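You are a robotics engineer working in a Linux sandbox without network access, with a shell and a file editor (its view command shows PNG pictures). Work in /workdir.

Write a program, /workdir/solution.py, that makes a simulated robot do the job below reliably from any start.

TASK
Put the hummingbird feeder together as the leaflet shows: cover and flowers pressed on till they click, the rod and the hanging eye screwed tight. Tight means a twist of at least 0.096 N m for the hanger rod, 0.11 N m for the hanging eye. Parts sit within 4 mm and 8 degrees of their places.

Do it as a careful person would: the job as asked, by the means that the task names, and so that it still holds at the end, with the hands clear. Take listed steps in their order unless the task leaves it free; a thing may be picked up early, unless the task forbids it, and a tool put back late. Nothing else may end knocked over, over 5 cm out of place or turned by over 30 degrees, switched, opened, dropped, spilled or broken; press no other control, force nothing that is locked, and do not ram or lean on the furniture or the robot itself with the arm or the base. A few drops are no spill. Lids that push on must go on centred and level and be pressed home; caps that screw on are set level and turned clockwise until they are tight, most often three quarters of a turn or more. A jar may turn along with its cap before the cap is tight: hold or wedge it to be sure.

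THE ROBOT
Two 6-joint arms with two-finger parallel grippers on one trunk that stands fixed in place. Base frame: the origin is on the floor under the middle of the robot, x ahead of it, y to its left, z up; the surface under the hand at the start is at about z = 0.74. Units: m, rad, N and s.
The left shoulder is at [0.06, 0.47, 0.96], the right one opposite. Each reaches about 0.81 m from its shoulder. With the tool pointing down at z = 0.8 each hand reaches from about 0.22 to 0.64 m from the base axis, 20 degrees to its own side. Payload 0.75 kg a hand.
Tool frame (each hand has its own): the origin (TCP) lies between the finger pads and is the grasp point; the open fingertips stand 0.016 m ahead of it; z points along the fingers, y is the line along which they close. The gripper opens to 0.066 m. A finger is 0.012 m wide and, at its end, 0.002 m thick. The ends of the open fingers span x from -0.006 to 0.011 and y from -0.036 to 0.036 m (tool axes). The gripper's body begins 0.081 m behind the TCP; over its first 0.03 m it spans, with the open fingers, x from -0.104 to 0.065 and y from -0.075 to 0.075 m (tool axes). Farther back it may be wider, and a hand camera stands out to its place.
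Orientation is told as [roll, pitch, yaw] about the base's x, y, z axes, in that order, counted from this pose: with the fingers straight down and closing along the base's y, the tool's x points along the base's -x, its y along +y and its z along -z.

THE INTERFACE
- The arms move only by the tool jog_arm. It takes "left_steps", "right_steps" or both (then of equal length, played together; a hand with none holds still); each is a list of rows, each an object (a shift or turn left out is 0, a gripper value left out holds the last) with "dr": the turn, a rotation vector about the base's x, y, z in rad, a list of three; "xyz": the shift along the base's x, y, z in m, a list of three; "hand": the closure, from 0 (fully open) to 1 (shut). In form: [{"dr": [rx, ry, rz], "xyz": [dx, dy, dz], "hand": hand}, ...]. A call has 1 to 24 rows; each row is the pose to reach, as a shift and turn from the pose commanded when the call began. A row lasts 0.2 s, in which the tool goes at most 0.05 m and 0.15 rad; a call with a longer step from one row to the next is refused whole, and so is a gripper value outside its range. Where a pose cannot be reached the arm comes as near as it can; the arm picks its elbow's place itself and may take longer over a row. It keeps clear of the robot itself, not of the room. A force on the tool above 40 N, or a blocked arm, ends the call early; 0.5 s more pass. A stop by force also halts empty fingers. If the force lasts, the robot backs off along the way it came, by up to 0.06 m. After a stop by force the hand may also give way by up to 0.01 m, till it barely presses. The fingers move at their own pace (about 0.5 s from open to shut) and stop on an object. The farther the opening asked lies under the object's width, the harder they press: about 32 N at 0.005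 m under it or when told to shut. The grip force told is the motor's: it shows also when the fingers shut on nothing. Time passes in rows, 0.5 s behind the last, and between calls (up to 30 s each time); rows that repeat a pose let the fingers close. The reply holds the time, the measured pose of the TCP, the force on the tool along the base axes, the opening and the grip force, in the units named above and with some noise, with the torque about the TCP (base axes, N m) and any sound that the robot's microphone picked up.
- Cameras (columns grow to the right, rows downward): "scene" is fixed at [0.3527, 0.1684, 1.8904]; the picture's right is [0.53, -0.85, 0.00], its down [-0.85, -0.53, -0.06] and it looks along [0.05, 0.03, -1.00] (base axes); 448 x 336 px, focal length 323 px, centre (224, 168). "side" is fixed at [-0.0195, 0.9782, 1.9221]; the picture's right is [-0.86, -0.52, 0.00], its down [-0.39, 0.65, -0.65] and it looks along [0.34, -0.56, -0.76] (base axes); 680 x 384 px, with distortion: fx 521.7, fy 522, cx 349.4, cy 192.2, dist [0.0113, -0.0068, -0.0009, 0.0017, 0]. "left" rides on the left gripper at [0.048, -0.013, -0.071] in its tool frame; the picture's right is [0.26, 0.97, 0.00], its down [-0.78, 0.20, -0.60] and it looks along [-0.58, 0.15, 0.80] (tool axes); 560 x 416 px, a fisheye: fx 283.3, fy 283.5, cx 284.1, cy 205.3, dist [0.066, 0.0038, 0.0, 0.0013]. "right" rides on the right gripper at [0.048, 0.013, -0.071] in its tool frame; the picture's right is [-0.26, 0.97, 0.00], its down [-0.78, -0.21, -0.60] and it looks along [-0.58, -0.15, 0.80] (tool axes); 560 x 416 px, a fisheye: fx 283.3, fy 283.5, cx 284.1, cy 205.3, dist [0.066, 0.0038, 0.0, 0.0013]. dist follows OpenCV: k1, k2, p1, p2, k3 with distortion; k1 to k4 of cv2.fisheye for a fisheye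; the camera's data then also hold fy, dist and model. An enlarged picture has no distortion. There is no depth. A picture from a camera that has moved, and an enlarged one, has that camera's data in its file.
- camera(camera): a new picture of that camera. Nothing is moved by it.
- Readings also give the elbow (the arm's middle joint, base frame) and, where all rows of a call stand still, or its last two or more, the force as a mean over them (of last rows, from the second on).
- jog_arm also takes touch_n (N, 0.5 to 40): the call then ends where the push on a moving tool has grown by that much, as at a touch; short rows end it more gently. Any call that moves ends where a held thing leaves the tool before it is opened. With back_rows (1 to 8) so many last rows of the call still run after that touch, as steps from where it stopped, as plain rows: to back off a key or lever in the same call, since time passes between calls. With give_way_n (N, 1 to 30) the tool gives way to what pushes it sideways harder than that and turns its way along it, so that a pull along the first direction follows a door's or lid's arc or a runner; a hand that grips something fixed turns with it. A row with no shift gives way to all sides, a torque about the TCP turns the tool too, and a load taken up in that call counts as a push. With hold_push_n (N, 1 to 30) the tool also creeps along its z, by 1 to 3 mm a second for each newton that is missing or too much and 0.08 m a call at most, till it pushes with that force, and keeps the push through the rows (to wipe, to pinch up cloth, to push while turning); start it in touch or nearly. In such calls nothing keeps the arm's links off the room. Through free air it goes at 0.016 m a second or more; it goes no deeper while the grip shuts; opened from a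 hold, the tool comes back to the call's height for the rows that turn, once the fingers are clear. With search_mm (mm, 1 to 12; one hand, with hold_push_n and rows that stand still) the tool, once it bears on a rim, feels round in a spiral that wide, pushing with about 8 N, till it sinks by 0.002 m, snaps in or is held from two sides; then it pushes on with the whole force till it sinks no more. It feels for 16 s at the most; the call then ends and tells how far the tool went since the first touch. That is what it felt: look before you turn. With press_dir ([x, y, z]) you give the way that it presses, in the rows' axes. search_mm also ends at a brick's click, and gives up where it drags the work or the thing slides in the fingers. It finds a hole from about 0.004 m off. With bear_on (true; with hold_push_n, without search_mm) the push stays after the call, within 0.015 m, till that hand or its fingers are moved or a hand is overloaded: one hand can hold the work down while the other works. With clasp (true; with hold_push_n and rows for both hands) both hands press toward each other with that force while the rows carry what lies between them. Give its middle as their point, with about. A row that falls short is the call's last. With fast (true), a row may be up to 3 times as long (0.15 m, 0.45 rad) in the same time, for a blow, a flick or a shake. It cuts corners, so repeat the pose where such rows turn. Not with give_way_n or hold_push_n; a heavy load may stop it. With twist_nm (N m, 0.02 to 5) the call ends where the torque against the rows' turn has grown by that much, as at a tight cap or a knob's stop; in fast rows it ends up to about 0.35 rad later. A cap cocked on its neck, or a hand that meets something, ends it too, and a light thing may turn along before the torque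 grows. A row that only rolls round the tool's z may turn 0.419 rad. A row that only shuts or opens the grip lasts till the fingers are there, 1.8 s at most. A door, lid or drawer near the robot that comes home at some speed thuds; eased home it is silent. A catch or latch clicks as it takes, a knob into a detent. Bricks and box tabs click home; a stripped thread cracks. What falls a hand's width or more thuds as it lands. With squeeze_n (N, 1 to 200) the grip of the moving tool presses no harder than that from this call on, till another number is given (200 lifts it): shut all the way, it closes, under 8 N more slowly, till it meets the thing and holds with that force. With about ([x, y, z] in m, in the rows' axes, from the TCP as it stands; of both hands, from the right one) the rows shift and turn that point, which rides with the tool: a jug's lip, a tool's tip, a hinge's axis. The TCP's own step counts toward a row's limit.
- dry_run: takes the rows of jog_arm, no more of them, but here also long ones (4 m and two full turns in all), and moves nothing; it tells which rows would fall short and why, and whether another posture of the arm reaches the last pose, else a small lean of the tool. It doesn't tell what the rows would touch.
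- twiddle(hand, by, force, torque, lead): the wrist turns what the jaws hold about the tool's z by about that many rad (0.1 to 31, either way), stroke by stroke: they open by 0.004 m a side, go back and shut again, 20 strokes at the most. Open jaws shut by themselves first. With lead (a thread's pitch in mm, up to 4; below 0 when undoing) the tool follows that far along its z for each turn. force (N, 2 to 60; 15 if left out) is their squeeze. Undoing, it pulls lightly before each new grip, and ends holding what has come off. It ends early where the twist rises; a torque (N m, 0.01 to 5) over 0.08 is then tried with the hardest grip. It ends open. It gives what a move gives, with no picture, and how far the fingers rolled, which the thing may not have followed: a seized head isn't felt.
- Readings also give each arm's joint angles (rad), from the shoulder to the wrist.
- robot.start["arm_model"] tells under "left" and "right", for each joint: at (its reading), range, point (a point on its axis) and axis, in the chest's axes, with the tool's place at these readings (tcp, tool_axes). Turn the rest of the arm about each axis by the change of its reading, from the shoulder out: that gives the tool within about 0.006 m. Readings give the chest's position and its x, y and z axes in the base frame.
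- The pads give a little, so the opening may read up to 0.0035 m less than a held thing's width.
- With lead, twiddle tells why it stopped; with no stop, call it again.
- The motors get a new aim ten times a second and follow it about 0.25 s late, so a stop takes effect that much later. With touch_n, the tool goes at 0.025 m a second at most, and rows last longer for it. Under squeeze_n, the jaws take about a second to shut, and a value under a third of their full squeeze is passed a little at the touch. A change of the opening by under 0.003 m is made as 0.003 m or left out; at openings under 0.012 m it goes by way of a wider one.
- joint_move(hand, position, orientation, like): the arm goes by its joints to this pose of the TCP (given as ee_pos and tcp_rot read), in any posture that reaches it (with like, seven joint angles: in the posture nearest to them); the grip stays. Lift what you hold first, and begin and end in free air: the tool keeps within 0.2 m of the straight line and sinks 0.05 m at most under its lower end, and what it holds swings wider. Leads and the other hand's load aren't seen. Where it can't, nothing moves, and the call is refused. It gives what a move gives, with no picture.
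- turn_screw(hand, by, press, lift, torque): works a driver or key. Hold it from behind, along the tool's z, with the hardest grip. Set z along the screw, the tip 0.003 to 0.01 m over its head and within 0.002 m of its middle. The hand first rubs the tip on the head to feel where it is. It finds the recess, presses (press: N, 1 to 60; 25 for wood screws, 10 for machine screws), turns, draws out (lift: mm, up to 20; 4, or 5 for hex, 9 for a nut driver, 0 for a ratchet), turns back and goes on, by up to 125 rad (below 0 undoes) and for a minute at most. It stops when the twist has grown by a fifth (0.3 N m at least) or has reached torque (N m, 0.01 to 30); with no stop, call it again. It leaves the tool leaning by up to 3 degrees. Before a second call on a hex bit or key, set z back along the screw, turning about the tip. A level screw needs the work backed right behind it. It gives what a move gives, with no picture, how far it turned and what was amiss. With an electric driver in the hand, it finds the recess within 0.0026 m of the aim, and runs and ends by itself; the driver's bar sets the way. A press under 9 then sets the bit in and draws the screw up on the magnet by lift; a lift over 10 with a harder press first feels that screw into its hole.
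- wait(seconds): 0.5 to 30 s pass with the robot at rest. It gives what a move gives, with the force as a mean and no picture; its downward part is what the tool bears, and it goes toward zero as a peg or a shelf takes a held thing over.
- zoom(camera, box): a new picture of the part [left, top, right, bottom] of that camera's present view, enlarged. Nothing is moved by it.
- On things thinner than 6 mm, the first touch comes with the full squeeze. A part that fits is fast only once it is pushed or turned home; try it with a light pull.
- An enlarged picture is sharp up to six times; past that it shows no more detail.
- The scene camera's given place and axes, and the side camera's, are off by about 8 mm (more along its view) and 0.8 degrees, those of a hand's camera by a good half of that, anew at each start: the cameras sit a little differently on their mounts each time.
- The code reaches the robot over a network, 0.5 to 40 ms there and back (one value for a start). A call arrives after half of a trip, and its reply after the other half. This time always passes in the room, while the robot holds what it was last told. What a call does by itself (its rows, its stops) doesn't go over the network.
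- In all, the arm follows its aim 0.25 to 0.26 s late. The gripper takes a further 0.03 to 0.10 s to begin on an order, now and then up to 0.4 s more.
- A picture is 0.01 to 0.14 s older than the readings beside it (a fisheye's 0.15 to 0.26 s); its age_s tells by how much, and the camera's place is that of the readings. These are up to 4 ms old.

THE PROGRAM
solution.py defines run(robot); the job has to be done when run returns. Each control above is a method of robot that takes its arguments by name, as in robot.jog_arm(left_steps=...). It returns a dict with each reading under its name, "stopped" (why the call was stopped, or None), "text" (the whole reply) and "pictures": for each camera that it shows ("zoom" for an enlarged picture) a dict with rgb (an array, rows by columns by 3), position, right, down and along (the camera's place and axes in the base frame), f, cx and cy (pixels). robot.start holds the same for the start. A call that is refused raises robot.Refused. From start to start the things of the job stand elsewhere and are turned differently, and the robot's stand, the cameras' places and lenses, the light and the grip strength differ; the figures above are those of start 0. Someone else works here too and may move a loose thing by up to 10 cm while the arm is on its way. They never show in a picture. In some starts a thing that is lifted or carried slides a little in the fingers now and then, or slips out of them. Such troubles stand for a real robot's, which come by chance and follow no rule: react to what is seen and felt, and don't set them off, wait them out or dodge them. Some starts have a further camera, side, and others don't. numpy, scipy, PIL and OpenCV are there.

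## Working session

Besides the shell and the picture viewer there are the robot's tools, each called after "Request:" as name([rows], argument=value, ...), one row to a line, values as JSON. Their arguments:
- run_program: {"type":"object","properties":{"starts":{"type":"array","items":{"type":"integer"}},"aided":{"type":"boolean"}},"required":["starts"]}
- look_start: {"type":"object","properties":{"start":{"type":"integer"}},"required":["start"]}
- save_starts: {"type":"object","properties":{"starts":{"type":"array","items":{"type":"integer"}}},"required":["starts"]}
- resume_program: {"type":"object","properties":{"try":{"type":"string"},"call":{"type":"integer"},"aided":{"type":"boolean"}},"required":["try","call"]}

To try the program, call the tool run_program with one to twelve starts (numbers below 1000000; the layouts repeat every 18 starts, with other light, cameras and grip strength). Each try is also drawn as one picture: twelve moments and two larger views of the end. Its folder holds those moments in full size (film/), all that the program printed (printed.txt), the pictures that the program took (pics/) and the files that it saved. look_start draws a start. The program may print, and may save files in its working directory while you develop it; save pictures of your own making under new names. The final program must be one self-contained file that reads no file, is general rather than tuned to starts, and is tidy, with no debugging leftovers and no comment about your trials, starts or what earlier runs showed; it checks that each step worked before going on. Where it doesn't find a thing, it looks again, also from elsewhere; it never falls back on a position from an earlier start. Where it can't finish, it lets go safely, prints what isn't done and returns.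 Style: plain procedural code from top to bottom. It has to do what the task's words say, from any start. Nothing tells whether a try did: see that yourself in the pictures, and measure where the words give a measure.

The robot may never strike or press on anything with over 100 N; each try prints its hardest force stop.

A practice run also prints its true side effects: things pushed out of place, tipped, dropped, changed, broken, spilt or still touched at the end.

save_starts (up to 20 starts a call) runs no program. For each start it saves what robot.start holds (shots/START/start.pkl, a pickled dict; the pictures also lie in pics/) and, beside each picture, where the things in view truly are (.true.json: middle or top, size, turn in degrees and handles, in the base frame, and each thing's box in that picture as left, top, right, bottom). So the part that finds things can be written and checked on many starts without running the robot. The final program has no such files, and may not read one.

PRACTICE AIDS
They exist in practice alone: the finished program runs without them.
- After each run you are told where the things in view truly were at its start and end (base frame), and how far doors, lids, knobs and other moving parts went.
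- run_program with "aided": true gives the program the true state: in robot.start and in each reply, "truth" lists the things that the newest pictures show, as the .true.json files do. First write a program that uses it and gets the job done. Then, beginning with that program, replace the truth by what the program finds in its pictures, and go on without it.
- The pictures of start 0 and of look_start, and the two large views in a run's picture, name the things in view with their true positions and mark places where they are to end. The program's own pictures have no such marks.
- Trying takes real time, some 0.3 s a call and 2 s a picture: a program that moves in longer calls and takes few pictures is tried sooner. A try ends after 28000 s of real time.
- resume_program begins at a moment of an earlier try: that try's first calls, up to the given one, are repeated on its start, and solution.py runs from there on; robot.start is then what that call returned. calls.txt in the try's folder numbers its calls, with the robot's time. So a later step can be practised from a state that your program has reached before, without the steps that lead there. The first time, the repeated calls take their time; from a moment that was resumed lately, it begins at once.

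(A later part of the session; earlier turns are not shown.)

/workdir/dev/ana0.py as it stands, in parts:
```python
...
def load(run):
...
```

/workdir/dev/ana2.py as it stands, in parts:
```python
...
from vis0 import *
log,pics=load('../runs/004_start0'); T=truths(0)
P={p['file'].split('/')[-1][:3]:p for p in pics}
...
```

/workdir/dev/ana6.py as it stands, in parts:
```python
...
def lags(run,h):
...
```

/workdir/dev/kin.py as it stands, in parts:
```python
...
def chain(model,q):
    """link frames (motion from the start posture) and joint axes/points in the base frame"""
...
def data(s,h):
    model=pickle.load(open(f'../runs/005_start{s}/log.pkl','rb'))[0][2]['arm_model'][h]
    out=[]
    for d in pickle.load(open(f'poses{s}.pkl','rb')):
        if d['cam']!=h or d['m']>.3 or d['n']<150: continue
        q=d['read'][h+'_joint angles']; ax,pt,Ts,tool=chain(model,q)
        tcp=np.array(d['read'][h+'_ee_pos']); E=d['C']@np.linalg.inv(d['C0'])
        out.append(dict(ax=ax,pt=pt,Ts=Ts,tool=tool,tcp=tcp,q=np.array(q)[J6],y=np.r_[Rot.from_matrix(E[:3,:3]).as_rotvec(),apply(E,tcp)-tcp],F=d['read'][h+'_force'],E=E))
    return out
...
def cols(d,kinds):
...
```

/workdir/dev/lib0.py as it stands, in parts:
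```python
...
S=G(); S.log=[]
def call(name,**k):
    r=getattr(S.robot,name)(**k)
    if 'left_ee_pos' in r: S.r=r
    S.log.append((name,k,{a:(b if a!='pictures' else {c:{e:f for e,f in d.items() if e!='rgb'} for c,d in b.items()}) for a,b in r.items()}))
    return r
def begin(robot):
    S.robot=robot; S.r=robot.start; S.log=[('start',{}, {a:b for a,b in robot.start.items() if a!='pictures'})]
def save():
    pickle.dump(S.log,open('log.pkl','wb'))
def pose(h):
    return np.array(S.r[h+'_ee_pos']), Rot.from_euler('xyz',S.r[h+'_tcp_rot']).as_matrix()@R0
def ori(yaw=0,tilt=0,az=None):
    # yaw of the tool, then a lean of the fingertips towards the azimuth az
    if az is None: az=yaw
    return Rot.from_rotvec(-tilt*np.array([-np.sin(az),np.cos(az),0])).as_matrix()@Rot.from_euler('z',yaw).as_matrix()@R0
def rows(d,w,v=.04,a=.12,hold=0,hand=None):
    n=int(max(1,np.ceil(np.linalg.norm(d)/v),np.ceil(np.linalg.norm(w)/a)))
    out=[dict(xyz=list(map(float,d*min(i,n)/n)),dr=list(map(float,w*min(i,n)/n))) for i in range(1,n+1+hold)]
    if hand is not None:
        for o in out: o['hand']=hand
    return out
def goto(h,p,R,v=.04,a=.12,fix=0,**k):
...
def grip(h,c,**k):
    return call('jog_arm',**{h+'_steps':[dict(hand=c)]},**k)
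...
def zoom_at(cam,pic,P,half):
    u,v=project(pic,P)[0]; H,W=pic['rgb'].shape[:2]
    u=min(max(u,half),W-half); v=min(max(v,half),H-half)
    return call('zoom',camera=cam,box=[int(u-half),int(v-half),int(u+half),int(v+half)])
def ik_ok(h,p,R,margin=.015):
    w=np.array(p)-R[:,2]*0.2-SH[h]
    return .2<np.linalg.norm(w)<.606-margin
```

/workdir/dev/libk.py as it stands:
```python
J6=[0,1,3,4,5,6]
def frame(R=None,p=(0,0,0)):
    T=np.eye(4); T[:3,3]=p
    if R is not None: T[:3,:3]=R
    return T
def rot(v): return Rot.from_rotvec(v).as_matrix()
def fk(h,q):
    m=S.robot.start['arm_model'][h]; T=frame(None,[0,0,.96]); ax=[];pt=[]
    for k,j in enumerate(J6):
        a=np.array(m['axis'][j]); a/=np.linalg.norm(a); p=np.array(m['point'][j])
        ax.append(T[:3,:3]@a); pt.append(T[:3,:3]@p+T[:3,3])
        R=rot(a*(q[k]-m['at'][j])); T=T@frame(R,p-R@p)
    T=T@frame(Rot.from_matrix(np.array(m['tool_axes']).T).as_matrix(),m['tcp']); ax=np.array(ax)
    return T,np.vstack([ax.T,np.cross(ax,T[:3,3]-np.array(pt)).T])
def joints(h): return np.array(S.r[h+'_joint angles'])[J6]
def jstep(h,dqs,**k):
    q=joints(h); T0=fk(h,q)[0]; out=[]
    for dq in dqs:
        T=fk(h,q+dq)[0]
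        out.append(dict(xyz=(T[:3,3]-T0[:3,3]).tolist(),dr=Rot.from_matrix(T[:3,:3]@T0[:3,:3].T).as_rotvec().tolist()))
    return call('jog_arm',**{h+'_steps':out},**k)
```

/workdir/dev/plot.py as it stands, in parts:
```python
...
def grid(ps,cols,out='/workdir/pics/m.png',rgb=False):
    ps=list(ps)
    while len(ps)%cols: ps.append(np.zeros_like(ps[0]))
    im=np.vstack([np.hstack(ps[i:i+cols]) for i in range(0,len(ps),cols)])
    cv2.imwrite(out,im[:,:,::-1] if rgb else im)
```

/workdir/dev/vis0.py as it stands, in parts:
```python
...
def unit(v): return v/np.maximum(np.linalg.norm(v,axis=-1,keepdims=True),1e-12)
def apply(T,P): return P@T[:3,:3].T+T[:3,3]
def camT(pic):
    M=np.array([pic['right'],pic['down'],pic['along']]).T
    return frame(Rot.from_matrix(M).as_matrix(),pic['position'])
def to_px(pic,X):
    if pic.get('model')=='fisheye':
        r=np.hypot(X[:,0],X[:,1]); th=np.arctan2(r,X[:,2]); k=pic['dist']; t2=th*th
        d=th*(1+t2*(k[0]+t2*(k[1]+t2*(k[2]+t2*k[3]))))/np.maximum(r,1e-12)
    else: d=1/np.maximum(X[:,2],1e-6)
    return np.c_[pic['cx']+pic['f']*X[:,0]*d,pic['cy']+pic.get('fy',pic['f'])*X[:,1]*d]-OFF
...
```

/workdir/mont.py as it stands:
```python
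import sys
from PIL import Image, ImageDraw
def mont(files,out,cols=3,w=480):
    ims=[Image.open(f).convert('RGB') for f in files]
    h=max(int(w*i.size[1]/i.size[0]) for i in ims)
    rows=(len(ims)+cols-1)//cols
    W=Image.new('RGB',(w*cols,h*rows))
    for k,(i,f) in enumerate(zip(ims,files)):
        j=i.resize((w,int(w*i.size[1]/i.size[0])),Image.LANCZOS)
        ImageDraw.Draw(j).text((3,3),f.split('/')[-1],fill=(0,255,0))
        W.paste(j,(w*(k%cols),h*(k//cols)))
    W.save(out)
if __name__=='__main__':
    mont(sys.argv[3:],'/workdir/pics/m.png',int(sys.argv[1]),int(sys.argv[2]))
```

```bash
cd /workdir/dev; cat > e6.py <<'E'
def run(robot):
    begin(robot)
    h='left'
    rng=np.random.default_rng(0)
    for P,yaw in (([.5,.28,.80],-.3),):
      goto(h,P,ori(yaw))
      for n,ex,st in (('A',[20,-80,45,30,-40,0],[1,1,0]),('B',[20,-80,45,30,-40,0],[1,1,.5,0]),('C',[20,-80,45,30,-40,0],[1,1,.6,.3,.15,0]),('D',[20,-80,-45,30,40,0],[1,1,.5,0]),('E',[15,-70,0,25,0,0],[1,1,.5,0]),
          ('F',[12,-70,35,20,-30,0],[1,1,.75,.5,.25,0])):
            c=np.zeros(3); res=[]; q=joints(h); T0=fk(h,q)[0]
            for i in range(14):
                t=rng.normal(size=3)*.001*[1,1,0]; d=t-c; c=t; rr=[]
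                for z in st:
                    T=fk(h,q+np.array(ex)*z/1000)[0]
                    rr.append(dict(xyz=(T[:3,3]-T0[:3,3]+d).tolist(),dr=Rot.from_matrix(T[:3,:3]@T0[:3,:3].T).as_rotvec().tolist()))
                call('jog_arm',left_steps=rr)
                res.append(pose(h)[0]-c)
            res=np.array(res)*1000
            call('jog_arm',left_steps=[dict(xyz=(-c).tolist())])
            print(n,np.round(np.array(rr[0]['xyz'])*1000),np.round(res[0]-res[1:].mean(0),1),np.round(res[1:].std(0),2))
    goto(h,[.42,.28,.80],ori(-.3)); grip(h,1)
    goto(h,[.42,.28,.765],ori(-.3))
    for i in range(14):
        r=call('jog_arm',left_steps=[dict(xyz=[0,0,-.002]),dict(xyz=[0,0,-.004])]+[dict(xyz=[0,0,-.004])]*2); print(i,r['left_ee_pos'],r['left_tcp_rot'],r['left_force'],r['stopped'])
        if r['left_force'][2]>25: break
    goto(h,[.42,.28,.775],ori(-.3))
    r=call('jog_arm',left_steps=rows(np.array([0,0,-.05]),np.zeros(3),.004),touch_n=4); print('touch',r['left_ee_pos'],r['left_tcp_rot'],r['left_force'],r['stopped'])
    for f in (5,15,25):
        r=call('jog_arm',left_steps=[{}]*15,hold_push_n=f); print(f,r['left_ee_pos'],r['left_tcp_rot'],r['left_force'],r['stopped'],r['text'].split('\n')[-3:])
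    r=call('wait',seconds=1);print(r['left_ee_pos'],r['left_force'])
    save()
E
cd ..; cat dev/lib0.py dev/libk.py dev/e6.py > solution.py
```

```text
(no output)
```

Request:
run_program(starts=[0])

```text
start 0: the program crashed; ended at 64 s after 47 calls; force stops 0; side effects: none; picture: runs/009_start0/film.png
truly, at the start (base frame, m): nectar bowl middle [0.559, 0.286, 0.757], turned -135.0 degrees; perch ring middle [0.45, 0.585, 0.751], turned -90.0 degrees; ant moat middle [0.693, -0.178, 0.752], turned 27.0 degrees; feeder cover middle [0.565, 0.023, 0.757], turned -94.0 degrees; feeding flower middle [0.364, 0.07, 0.754], turned -90.0 degrees; feeding flower middle [0.364, 0.008, 0.754], turned -90.0 degrees; feeding flower middle [0.364, -0.054, 0.754], turned -90.0 degrees; feeding flower middle [0.447, 0.099, 0.754], turned -168.0 degrees; feeding flower middle [0.55, 0.13, 0.75], turned 11.0 degrees; hanger rod middle [0.618, 0.606, 0.753], turned -180.0 degrees; hanging eye middle [0.422, -0.117, 0.765], turned -90.0 degrees; cream parts tray middle [0.482, -0.025, 0.747], turned -90.0 degrees
truly, at the end (base frame, m): nectar bowl middle [0.559, 0.286, 0.757], turned -135.0 degrees; perch ring middle [0.45, 0.585, 0.751], turned -90.0 degrees; ant moat middle [0.693, -0.178, 0.752], turned 27.0 degrees; feeder cover middle [0.565, 0.023, 0.757], turned -94.0 degrees; feeding flower middle [0.364, 0.07, 0.754], turned -90.0 degrees; feeding flower middle [0.364, 0.008, 0.754], turned -90.0 degrees; feeding flower middle [0.364, -0.054, 0.754], turned -90.0 degrees; feeding flower middle [0.447, 0.099, 0.754], turned -168.0 degrees; feeding flower middle [0.55, 0.13, 0.75], turned 11.0 degrees; hanger rod middle [0.618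, 0.606, 0.753], turned -180.0 degrees; hanging eye middle [0.422, -0.117, 0.765], turned -90.0 degrees; hummingbird feeder leaflet middle [0.814, 0.287, 0.873], turned -92.0 degrees; cream parts tray middle [0.482, -0.025, 0.747], turned -90.0 degrees; cream parts tray middle [0.49, 0.596, 0.747], turned -90.0 degrees
A [ -1. -16.  27.] [ 0.6 -1.3 -1.7] [0.68 0.59 1.01]
B [ -4. -17.  27.] [-0.3 -0.5  0.2] [0.62 0.55 0.85]
C [ -5. -15.  27.] [-0.1 -0.1  1.1] [0.48 0.46 0.46]
Traceback (most recent call last):
  File "solution.py", line 92, in run
    call('jog_arm',left_steps=rr)
    ~~~~^^^^^^^^^^^^^^^^^^^^^^^^^
  File "solution.py", line 8, in call
    r=getattr(S.robot,name)(**k)
Refused: row 1 steps farther than a row can; nothing moved
```

```bash
cd /workdir/dev; python3 - <<'E'
s=open('e6.py').read()
a=s.index("      for n,ex,st"); b=s.index("            c=np.zeros")
s=s[:a]+"""      for n,ex,st in (('C',[20,-80,45,30,-40,0],[1,1,.6,.3,.15,0]),('G',[20,-80,45,30,-40,0],[1,1,.7,.45,.3,.2,.12,.06,.03,0]),('H',[20,-80,45,30,-40,0],[1,1,.6,.3,.15,0,0,0,0]),('I',[12,-70,35,20,-30,0],[1,1,.9,.8,.7,.6,.5,.4,.3,.2,.1,0])):
"""+s[b:]
open('e6.py','w').write(s)
E
cd ..; cat dev/lib0.py dev/libk.py dev/e6.py > solution.py
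```

```text
(no output)
```

Request:
run_program(starts=[0])

```text
start 0: the program ran to its end; ended at 168 s after 78 calls; force stops 0; side effects: none; picture: runs/010_start0/film.png
truly, at the start (base frame, m): nectar bowl middle [0.559, 0.286, 0.757], turned -135.0 degrees; perch ring middle [0.45, 0.585, 0.751], turned -90.0 degrees; ant moat middle [0.693, -0.178, 0.752], turned 27.0 degrees; feeder cover middle [0.565, 0.023, 0.757], turned -94.0 degrees; feeding flower middle [0.364, 0.07, 0.754], turned -90.0 degrees; feeding flower middle [0.364, 0.008, 0.754], turned -90.0 degrees; feeding flower middle [0.364, -0.054, 0.754], turned -90.0 degrees; feeding flower middle [0.447, 0.099, 0.754], turned -168.0 degrees; feeding flower middle [0.55, 0.13, 0.75], turned 11.0 degrees; hanger rod middle [0.618, 0.606, 0.753], turned -180.0 degrees; hanging eye middle [0.422, -0.117, 0.765], turned -90.0 degrees; cream parts tray middle [0.482, -0.025, 0.747], turned -90.0 degrees
truly, at the end (base frame, m): nectar bowl middle [0.559, 0.286, 0.757], turned -135.0 degrees; perch ring middle [0.45, 0.585, 0.751], turned -90.0 degrees; ant moat middle [0.693, -0.178, 0.752], turned 27.0 degrees; feeder cover middle [0.565, 0.023, 0.757], turned -94.0 degrees; feeding flower middle [0.364, 0.07, 0.754], turned -90.0 degrees; feeding flower middle [0.364, 0.008, 0.754], turned -90.0 degrees; feeding flower middle [0.364, -0.054, 0.754], turned -90.0 degrees; feeding flower middle [0.447, 0.099, 0.754], turned -168.0 degrees; feeding flower middle [0.55, 0.13, 0.75], turned 11.0 degrees; hanger rod middle [0.618, 0.606, 0.753], turned -180.0 degrees; hanging eye middle [0.422, -0.117, 0.765], turned -90.0 degrees; cream parts tray middle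 [0.482, -0.025, 0.747], turned -90.0 degrees; cream parts tray middle [0.49, 0.596, 0.747], turned -90.0 degrees; hummingbird feeder leaflet middle [0.814, 0.287, 0.873], turned -92.0 degrees
C [ -1. -16.  27.] [ 0.5 -0.6 -0.5] [0.45 0.44 0.45]
G [ -3. -17.  27.] [ 0.1  0.2 -0.2] [0.28 0.48 0.51]
H [ -5. -15.  27.] [ 0.3 -0.6  0.8] [0.5  0.51 0.41]
I [ 0. -9. 25.] [-0.3  0.1  0. ] [0.45 0.42 0.48]
0 [0.424, 0.2766, 0.7746] [-0.005, -0.033, -0.3] [0.9, 1.2, 2.0] None
1 [0.4233, 0.2765, 0.7711] [-0.005, -0.032, -0.3] [-0.1, -0.5, 2.1] None
2 [0.4232, 0.2763, 0.7659] [-0.003, -0.03, -0.3] [0.9, 0.7, 3.4] None
3 [0.4229, 0.2764, 0.7619] [-0.003, -0.03, -0.3] [0.5, -0.2, 3.2] None
4 [0.4229, 0.2764, 0.7581] [-0.003, -0.03, -0.3] [-0.7, 0.0, 2.3] None
5 [0.4234, 0.2762, 0.7557] [-0.003, -0.031, -0.3] [-2.5, 1.0, 7.5] None
6 [0.4235, 0.2763, 0.7555] [-0.005, -0.031, -0.3] [-6.1, 4.2, 18.8] None
7 [0.4237, 0.2763, 0.7554] [-0.005, -0.033, -0.3] [-9.5, 5.8, 26.7] None
touch [0.4167, 0.2807, 0.7554] [0.0, 0.009, -0.3] [-0.9, 0.0, 0.3] stopped in row 4 (left hand): the force on the tool changed by as much as was asked; the commanded pose now lies on the row's line, as far along as the tool got
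5 [0.417, 0.2807, 0.7553] [0.0, 0.009, -0.3] [-6.7, 4.3, 9.1] None ["left joints allow a turn about the tool's z of: [3.142, -2.793]", 'chest position: [-0.0001, 0.0, 0.96]', 'chest axes: [[1.0, 0.0, 0.0002], [0.0, 1.0, 0.0], [-0.0002, 0.0, 1.0]]']
15 [0.4172, 0.2807, 0.7552] [0.0, 0.009, -0.3] [-7.3, 3.8, 18.3] None ["left joints allow a turn about the tool's z of: [3.142, -2.793]", 'chest position: [-0.0003, -0.0001, 0.96]', 'chest axes: [[1.0, 0.0, 0.0004], [0.0, 1.0, 0.0001], [-0.0004, -0.0001, 1.0]]']
25 [0.4173, 0.2809, 0.7553] [0.0, 0.007, -0.298] [-12.6, 7.6, 27.4] None ["left joints allow a turn about the tool's z of: [3.142, -2.793]", 'chest position: [-0.0005, 0.0, 0.96]', 'chest axes: [[1.0, 0.0, 0.0007], [0.0, 1.0, 0.0001], [-0.0007, -0.0001, 1.0]]']
[0.4173, 0.2809, 0.7553] [-12.5, 7.4, 28.4]
```

```bash
cd /workdir/dev; cat > ana9.py <<'E'
from ana6 import *
L=lags(sys.argv[1],'left')
for a in range(4):
    lag=np.array([d['lag'] for d in L[2+15*a:15+15*a]])*1000
    print(np.round(lag.std(0),1)); 
    if a in(1,2): print(np.round(lag.T[:5],1))
E
python3 ana9.py $(ls -d ../runs/*|tail -1)
```

```text
[1.5 1.6 2.5 3.3 3.  1.5]
[0.9 1.4 2.2 2.  2.1 1.7]
[[  4.9   1.8   4.    2.6   2.5   3.4   2.9   4.    4.7   4.    3.9   3.4   3.9]
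 [ 16.1  19.6  17.   19.5  15.7  17.8  16.2  18.   15.7  18.9  19.   19.3  17.1]
 [-26.  -28.2 -29.7 -28.3 -25.6 -28.4 -24.5 -29.3 -25.5 -31.2 -28.1 -28.9 -23.4]
 [-19.4 -16.6 -14.6 -16.5 -11.1 -16.7 -16.7 -16.7 -17.  -16.7 -14.4 -19.2 -16.9]
 [  9.4  10.9  11.9  12.2   7.8  12.    9.7  12.5   9.2  13.7  10.4  11.    5.7]]
[0.9 1.4 2.3 3.  2.  2.6]
[[  5.1   3.7   2.7   3.7   4.2   2.9   4.9   2.7   5.2   4.3   3.3   5.1   5.3]
 [ 13.   18.1  16.5  17.   17.2  17.7  18.   17.2  14.6  15.3  17.4  16.4  17. ]
 [-19.6 -27.3 -27.5 -27.2 -27.9 -27.4 -29.2 -29.2 -27.5 -25.7 -26.9 -27.  -28.9]
 [-16.9 -19.  -14.7 -14.6 -12.3 -12.2 -17.  -13.4 -14.8 -12.4 -17.1 -21.9 -20.4]
 [  6.   12.7   9.2   9.4   8.7   8.7  10.5  11.1  10.    7.3   7.8   8.2  13.5]]
[1.3 1.8 3.3 2.  3.2 1.6]
```

```bash
cd /workdir
cd dev; cat > calib_off.py <<'E'
from kin import *
_X={}
def true_cam(s,h,read,pic):
    if (s,h) not in _X:
        w=np.r_[[1/.002]*3,[1/.0004]*3]; D=data(s,h); kinds=['joint','cam','base']
        A=np.vstack([cols(d,kinds)*w[:,None] for d in D]); y=np.concatenate([d['y']*w for d in D])
        sig=np.r_[[.04]*6,[.008]*3,[.005]*3,[.02,.02,.005],[.01]*3]
        _X[s,h]=np.linalg.solve(A.T@A+np.diag(1/sig**2),A.T@y),pickle.load(open(f'../runs/005_start{s}/log.pkl','rb'))[0][2]['arm_model'][h]
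    x,model=_X[s,h]; ax,pt,Ts,tool=chain(model,read[h+'_joint angles']); tcp=np.array(read[h+'_ee_pos'])
    y=cols(dict(ax=ax,pt=pt,Ts=Ts,tool=tool,tcp=tcp),['joint','cam','base'])@x; R=rot(y[:3])
    return frame(R,tcp+y[3:]-R@tcp)@camT(pic)
def rectify(pic,C,o,ex,ey,xr,yr,sc,grid=5):
    X,Y=np.meshgrid(np.arange(xr[0],xr[1],1/sc),np.arange(yr[1],yr[0],-1/sc))
    P=o+(X.ravel()[:,None]*ex+Y.ravel()[:,None]*ey)/1000
    uv=to_px(pic,apply(np.linalg.inv(C),P)).astype(np.float32)
    im=cv2.remap(pic['rgb'],uv[:,0].reshape(X.shape),uv[:,1].reshape(X.shape),cv2.INTER_CUBIC)
    for x in range(int(np.ceil(xr[0]/grid))*grid,xr[1],grid):
        for y in range(int(np.ceil(yr[0]/grid))*grid,yr[1],grid):
            u=(int((x-xr[0])*sc),int((yr[1]-y)*sc)); cv2.circle(im,u,1,(0,255,255),-1)
        if x%(2*grid)==0: cv2.putText(im,str(x),(int((x-xr[0])*sc)-8,12),0,.4,(0,0,255))
    for y in range(int(np.ceil(yr[0]/grid))*grid,yr[1],grid): cv2.putText(im,str(y),(0,int((yr[1]-y)*sc)+4),0,.4,(0,0,255))
    return im
E
cat > e7.py <<'E'
def run(robot):
    begin(robot)
    def view(h,c,off,yaw,tilt,half,a=None):
        R=ori(yaw,tilt,a)
        p=np.array(c)-R@np.array(off)
        if not ik_ok(h,p,R,0): print('skip',c,yaw,tilt); return
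        r=goto(h,p,R,fix=1)
        pic=call('camera',camera=h)['pictures'][h]
        zoom_at(h,pic,c,half)
    b=[.559,.286,.757]
    for off,yaw,tilt in (([0,0,.12],-.3,1.1),([-.03,0,.1],-.3,.1),([-.02,0,.1],.6,.7),([-.02,0,.1],-1.2,.7)):
        goto('left',[.42,.3,.93],ori()); view('left',b,off,yaw,tilt,125)
    goto('left',[.42,.45,.95],ori())
    for off,yaw,tilt in (([-.03,0,.17],0.3,.1),([-.02,0,.13],.8,.7),([-.02,0,.13],-.4,.7)):
        view('left',[.45,.585,.751],off,yaw,tilt,140)
    goto('left',[.45,.55,.93],ori())
    view('left',[.618,.606,.753],[-.02,0,.08],0,.3,130)
    view('left',[.618,.606,.753],[-.02,0,.08],0,.6,130)
    goto('left',[.35,.45,.95],ori())
    for c,half in (([.422,-.117,.765],55),([.364,-.054,.754],45)):
      for yaw,tilt in ((.7,1.0),(.0,.9),(1.5,.7)):
        goto('right',[.35,-.2,.92],ori())
        view('right',c,[0.0,0,.08],yaw,tilt,half)
    goto('right',[.45,-.2,.92],ori())
    for yaw,tilt in ((.4,1.0),(.4,.45)):
        view('right',[.693,-.178,.752],[0,0,.08],yaw,tilt,60)
    goto('right',[.45,-.15,.92],ori())
    for yaw,tilt in ((.8,1.1),(.8,.7),(.8,.35)):
        view('right',[.565,.023,.757],[0,0,.12],yaw,tilt,125)
    for h,P in (('right',[.45,-.1,.84]),('left',[.45,.58,.84])):
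        goto(h,P,ori())
        for c in (0,.35,.7,1):
            grip(h,c); call('wait',seconds=.5); pic=call('camera',camera=h)['pictures'][h]
            print(h,c,S.r[h+'_finger_gap'])
    save()
E
cd ..; cat dev/lib0.py dev/libk.py dev/e7.py > solution.py
```

```text
(no output)
```

Request:
run_program(starts=[0])

```text
start 0: the program ran to its end; ended at 118 s after 121 calls; force stops 0; side effects: none; picture: runs/011_start0/film.png
truly, at the start (base frame, m): nectar bowl middle [0.559, 0.286, 0.757], turned -135.0 degrees; perch ring middle [0.45, 0.585, 0.751], turned -90.0 degrees; ant moat middle [0.693, -0.178, 0.752], turned 27.0 degrees; feeder cover middle [0.565, 0.023, 0.757], turned -94.0 degrees; feeding flower middle [0.364, 0.07, 0.754], turned -90.0 degrees; feeding flower middle [0.364, 0.008, 0.754], turned -90.0 degrees; feeding flower middle [0.364, -0.054, 0.754], turned -90.0 degrees; feeding flower middle [0.447, 0.099, 0.754], turned -168.0 degrees; feeding flower middle [0.55, 0.13, 0.75], turned 11.0 degrees; hanger rod middle [0.618, 0.606, 0.753], turned -180.0 degrees; hanging eye middle [0.422, -0.117, 0.765], turned -90.0 degrees; cream parts tray middle [0.482, -0.025, 0.747], turned -90.0 degrees
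truly, at the end (base frame, m): nectar bowl middle [0.559, 0.286, 0.757], turned -135.0 degrees; perch ring middle [0.45, 0.585, 0.751], turned -90.0 degrees; ant moat middle [0.693, -0.178, 0.752], turned 27.0 degrees; feeder cover middle [0.565, 0.023, 0.757], turned -94.0 degrees; feeding flower middle [0.364, 0.07, 0.754], turned -90.0 degrees; feeding flower middle [0.364, 0.008, 0.754], turned -90.0 degrees; feeding flower middle [0.364, -0.054, 0.754], turned -90.0 degrees; feeding flower middle [0.447, 0.099, 0.754], turned -168.0 degrees; feeding flower middle [0.55, 0.13, 0.75], turned 11.0 degrees; hanger rod middle [0.618, 0.606, 0.753], turned -180.0 degrees; hanging eye middle [0.422, -0.117, 0.765], turned -90.0 degrees; cream parts tray middle [0.482, -0.025, 0.747], turned -90.0 degrees; cream parts tray middle [0.49, 0.596, 0.747], turned -90.0 degrees; small white wash tub middle [0.657, 0.885, 0.782], turned -90.0 degrees; teal t-shirt middle [0.656, 0.899, 0.777], its own corners (two of the hem, then the upper outer ends) [[0.573, 0.89, 0.746], [0.643, 0.904, 0.745], [0.702, 0.802, 0.745], [0.597, 0.974, 0.745]], the middle of its top edge [0.745, 0.874, 0.746], 20% lying open
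right 0 0.0659
right 0.35 0.0429
right 0.7 0.02
right 1 0.0
left 0 0.0659
left 0.35 0.0429
left 0.7 0.02
left 1 0.0
```

```bash
cd /workdir; d=$(ls -d runs/*|tail -1); python3 mont.py 5 280 $d/pics/*zoom.png
```

```text
(no output)
```

View /workdir/pics/m.png

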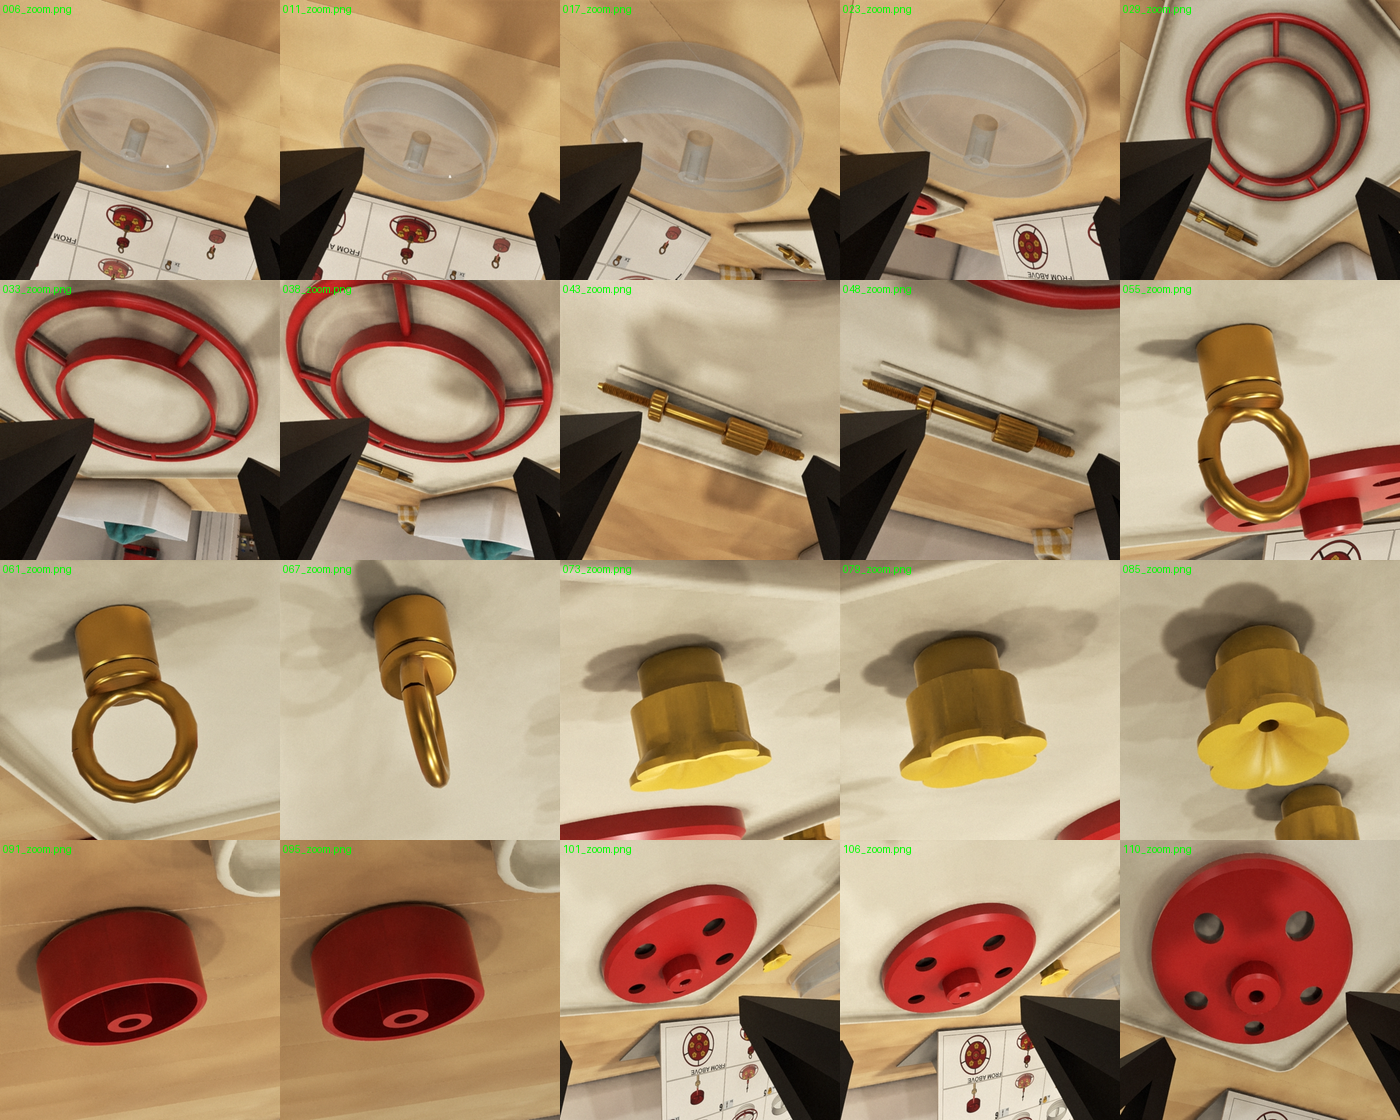

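```bash
cd /workdir/dev; cat > ana10.py <<'E'
from calib_off import *
from plot import grid
log,pics=load('../runs/011_start0')
for name,k,r in log[1:12]:
    if name=='jog_arm': print(len(k['left_steps']),np.round(k['left_steps'][-1]['dr'],2),r['left_ee_pos'],r['left_tcp_rot'],r['left_joint angles'],r['t'],[l for l in r['text'].split('\n') if not l.startswith(('left_','right_','chest','t:'))])
P={p['file'].split('/')[-1][:3]:p for p in pics}
out=[]
def side(n,c,xr,yr,sc,g=5):
    p=P[n]; C=true_cam(0,p['cam'],p['read'],p); c=np.array(c); v=C[:3,3]-c; ex=unit(np.cross([0,0,1],v))
    print(n,'elev',np.degrees(np.arctan2(v[2],np.hypot(*v[:2]))),np.linalg.norm(v))
    return rectify(p,C,c,ex,np.array([0,0,1.]),xr,yr,sc,g)
out=[side('073',[.364,-.054,.744],(-20,20),(-6,28),15,2),side('061',[.422,-.117,.744],(-30,30),(-5,46),10,2),side('091',[.693,-.178,.740],(-30,30),(-15,36),10,2)]
grid(out,3,rgb=True)
E
python3 ana10.py
```

```text
7 [-0.01 -0.01  0.  ] [0.4185, 0.2985, 0.9359] [-0.009, -0.007, 0.002] [0.443, 0.192, 0.0, 1.747, 0.005, 1.194, 0.442] 2.0 ["left joints allow a turn about the tool's z of: [3.491, -2.618]"]
11 [-0.15 -1.09 -0.27] [0.4441, 0.3119, 0.8604] [-0.061, -0.677, -0.147] [0.454, 0.145, 0.0, 2.314, -1.45, 0.133, 1.689] 4.3 ["left hand out of reach, approached as far as the arm can: row 7 (row 7: the arm can't take that pose from this posture; short by 0.011 m and 0.105 rad)", "left joints allow a turn about the tool's z of: [4.887, -1.396]"]
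5 [-0.06 -0.42 -0.1 ] [0.4443, 0.3116, 0.8588] [-0.059, -0.691, -0.154] [0.454, 0.15, 0.0, 2.321, -1.665, 0.131, 1.897] 5.0 ["left hand out of reach, approached as far as the arm can: row 1 (row 1: the arm can't take that pose from this posture; short by 0.011 m and 0.087 rad)", "left joints allow a turn about the tool's z of: [5.061, -1.222]"]
7 [0.11 0.69 0.17] [0.4413, 0.3135, 0.8559] [-0.053, -0.67, -0.157] [0.454, 0.152, 0.0, 2.321, -1.503, 0.131, 1.735] 6.0 ["left hand out of reach, approached as far as the arm can: row 1 (row 1: the arm can't take that pose from this posture; short by 0.012 m and 0.105 rad)", "left joints allow a turn about the tool's z of: [4.887, -1.396]"]
6 [ 0.18  0.54 -0.12] [0.4405, 0.3132, 0.8551] [-0.044, -0.656, -0.169] [0.454, 0.152, 0.0, 2.316, -1.354, 0.131, 1.578] 6.7 ["left hand out of reach, approached as far as the arm can: row 1 (row 1: the arm can't take that pose from this posture; short by 0.013 m and 0.105 rad)", "left joints allow a turn about the tool's z of: [4.712, -1.571]"]
6 [ 0.17  0.53 -0.11] [0.4436, 0.3113, 0.856] [-0.051, -0.637, -0.169] [0.447, 0.157, 0.0, 2.292, -1.059, 0.131, 1.279] 7.5 ["left hand out of reach, approached as far as the arm can: row 1 (row 1: the arm can't take that pose from this posture; short by 0.013 m and 0.087 rad)", "left joints allow a turn about the tool's z of: [4.363, -1.92]"]
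7 [0.1  0.63 0.18] [0.4219, 0.3006, 0.9294] [0.005, -0.005, 0.0] [0.442, 0.209, 0.0, 1.744, -0.007, 1.187, 0.443] 9.7 ["left joints allow a turn about the tool's z of: [3.491, -2.618]"]
073 elev 18.78955157441815 0.16193108437135287
061 elev 27.918648993976703 0.16774379500599343
091 elev 26.75138179742317 0.20137452097802502
```

View /workdir/pics/m.png

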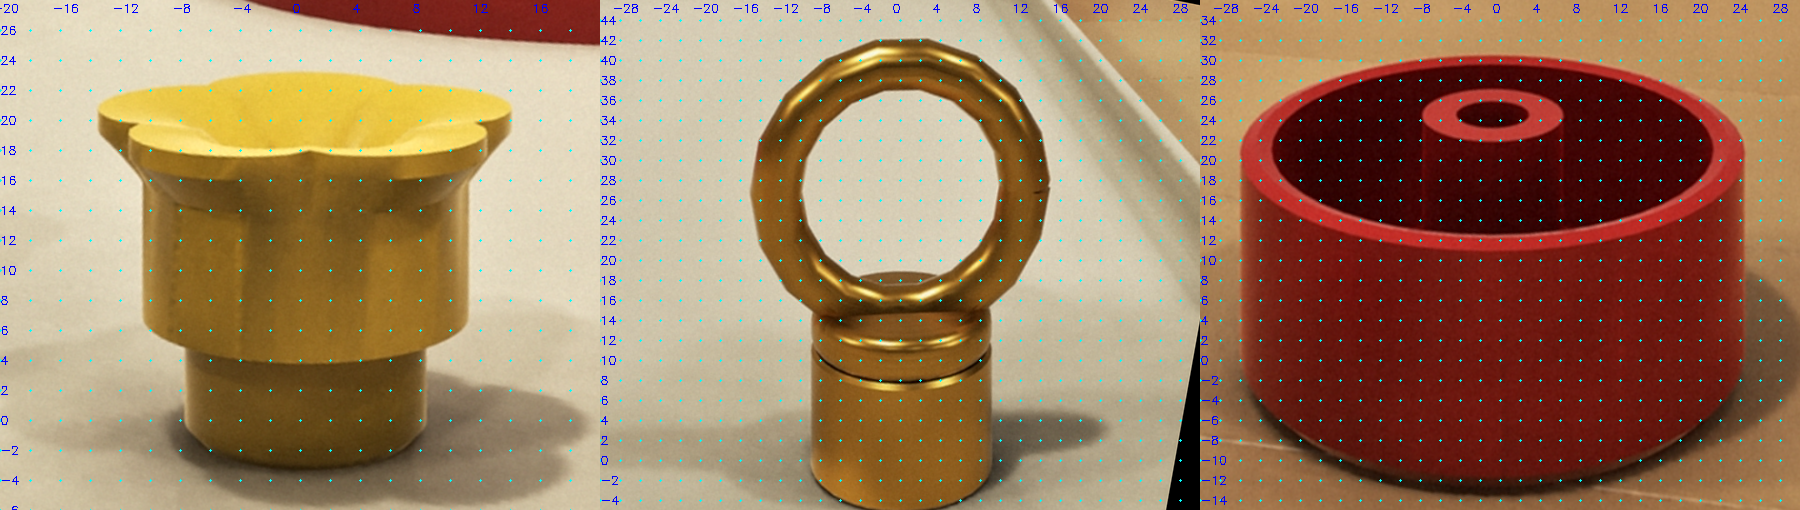

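```bash
cd /workdir/dev; cat > ana10.py <<'E'
from calib_off import *
from plot import grid
log,pics=load('../runs/011_start0')
P={p['file'].split('/')[-1][:3]:p for p in pics}
def side(n,c,xr,yr,sc,g=5,axis=[0,0,1.],swap=False):
    p=P[n]; C=true_cam(0,p['cam'],p['read'],p); c=np.array(c); v=C[:3,3]-c; axis=np.array(axis); ex=unit(np.cross(axis,v))
    print(n,'elev',np.degrees(np.arctan2(v[2],np.hypot(*v[:2]))),np.linalg.norm(v))
    return rectify(p,C,c,*((axis,ex) if swap else (ex,axis)),xr,yr,sc,g)
out=[side('043',[.618,.606,.753],(-75,75),(-20,20),10,2,[0,1,0],True),side('023',[.559,.286,.74],(-75,75),(-10,45),10,2),side('101',[.565,.023,.744],(-75,75),(-5,35),10,2)]
cv2.imwrite('../pics/m.png',np.vstack(out)[:,:,::-1])
E
python3 ana10.py
```

```text
043 elev 51.259377270167874 0.16281691932848597
023 elev 34.94310030483181 0.19577007284852782
101 elev 30.810421592617217 0.24376888977923697
```

View /workdir/pics/m.png

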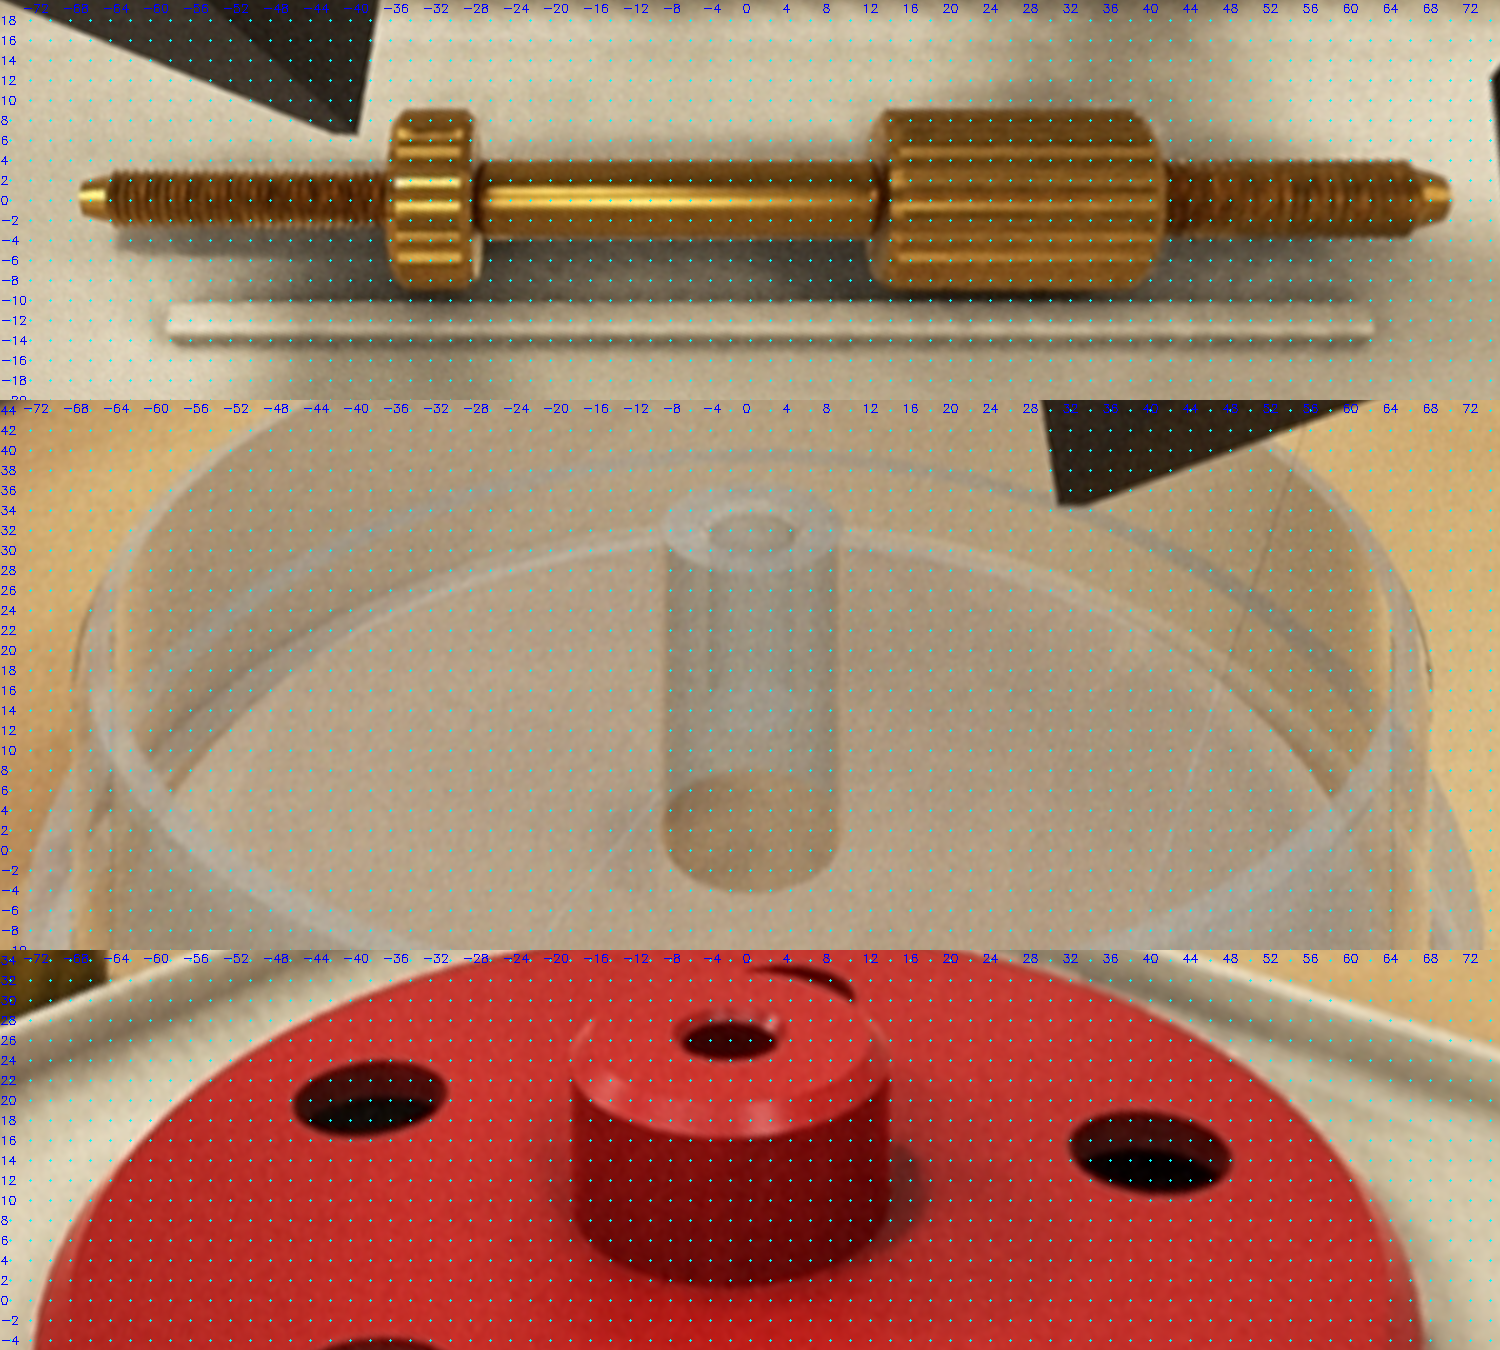

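```bash
cd /workdir/dev; cat > ana11.py <<'E'
from calib_off import *
pics=load('../runs/011_start0')[1]+load('../runs/004_start0')[1]
P={p['file'].split('/')[-3][:3]+p['file'].split('/')[-1][:3]:p for p in pics}
def evid(names,c,rr,zz,sc=10):
    tot=0
    Rg,Zg=np.meshgrid(np.arange(*rr,1/sc*2),np.arange(zz[1],zz[0],-1/sc*2))
    for n in names:
        p=P[n]; C=true_cam(0,p['cam'],p['read'],p); Ci=np.linalg.inv(C)
        f=cv2.GaussianBlur(np.log(p['rgb'].astype(np.float32)+15),(0,0),.9)
        gx=cv2.Sobel(f,-1,1,0)/8; gy=cv2.Sobel(f,-1,0,1)/8
        g=np.sqrt((gx**2+gy**2).sum(2)); g=np.minimum(g,np.percentile(g,96))/np.percentile(g,96)
        for a in np.arange(90)*2*np.pi/90:
            X=np.c_[Rg.ravel()*np.cos(a),Rg.ravel()*np.sin(a),Zg.ravel()]/1000+c
            uv=to_px(p,apply(Ci,X)).astype(np.float32)
            tot=tot+cv2.remap(g,uv[:,0].reshape(Rg.shape),uv[:,1].reshape(Rg.shape),cv2.INTER_LINEAR)
    tot=(tot-tot.min())/np.ptp(tot)
    im=cv2.applyColorMap((cv2.resize(tot,None,fx=2,fy=2)**1.5*255).astype(np.uint8),cv2.COLORMAP_INFERNO)
    for x in range(rr[0],rr[1],2):
        for y in range(zz[0],zz[1],2): cv2.circle(im,(int((x-rr[0])*sc),int((zz[1]-y)*sc)),0,(0,255,0),-1)
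        if x%4==0: cv2.putText(im,str(x),(int((x-rr[0])*sc)-8,12),0,.4,(255,255,255))
    for y in range(zz[0],zz[1],2): cv2.putText(im,str(y),(0,int((zz[1]-y)*sc)+4),0,.4,(255,255,255))
    return im
out=[evid(['011006','011017','011023','004005','004011'],[.559,.286,.74],(52,72),(-4,40),14),evid(['011028','011033','011038','004018'],[.45,.585,.744],(54,98),(-14,30),14),evid(['011101','011110','004036'],[.5647,.0229,.744],(52,72),(-14,30),14)]
cv2.imwrite('../pics/m.png',np.hstack(out))
E
python3 ana11.py
```

```text
(no output)
```

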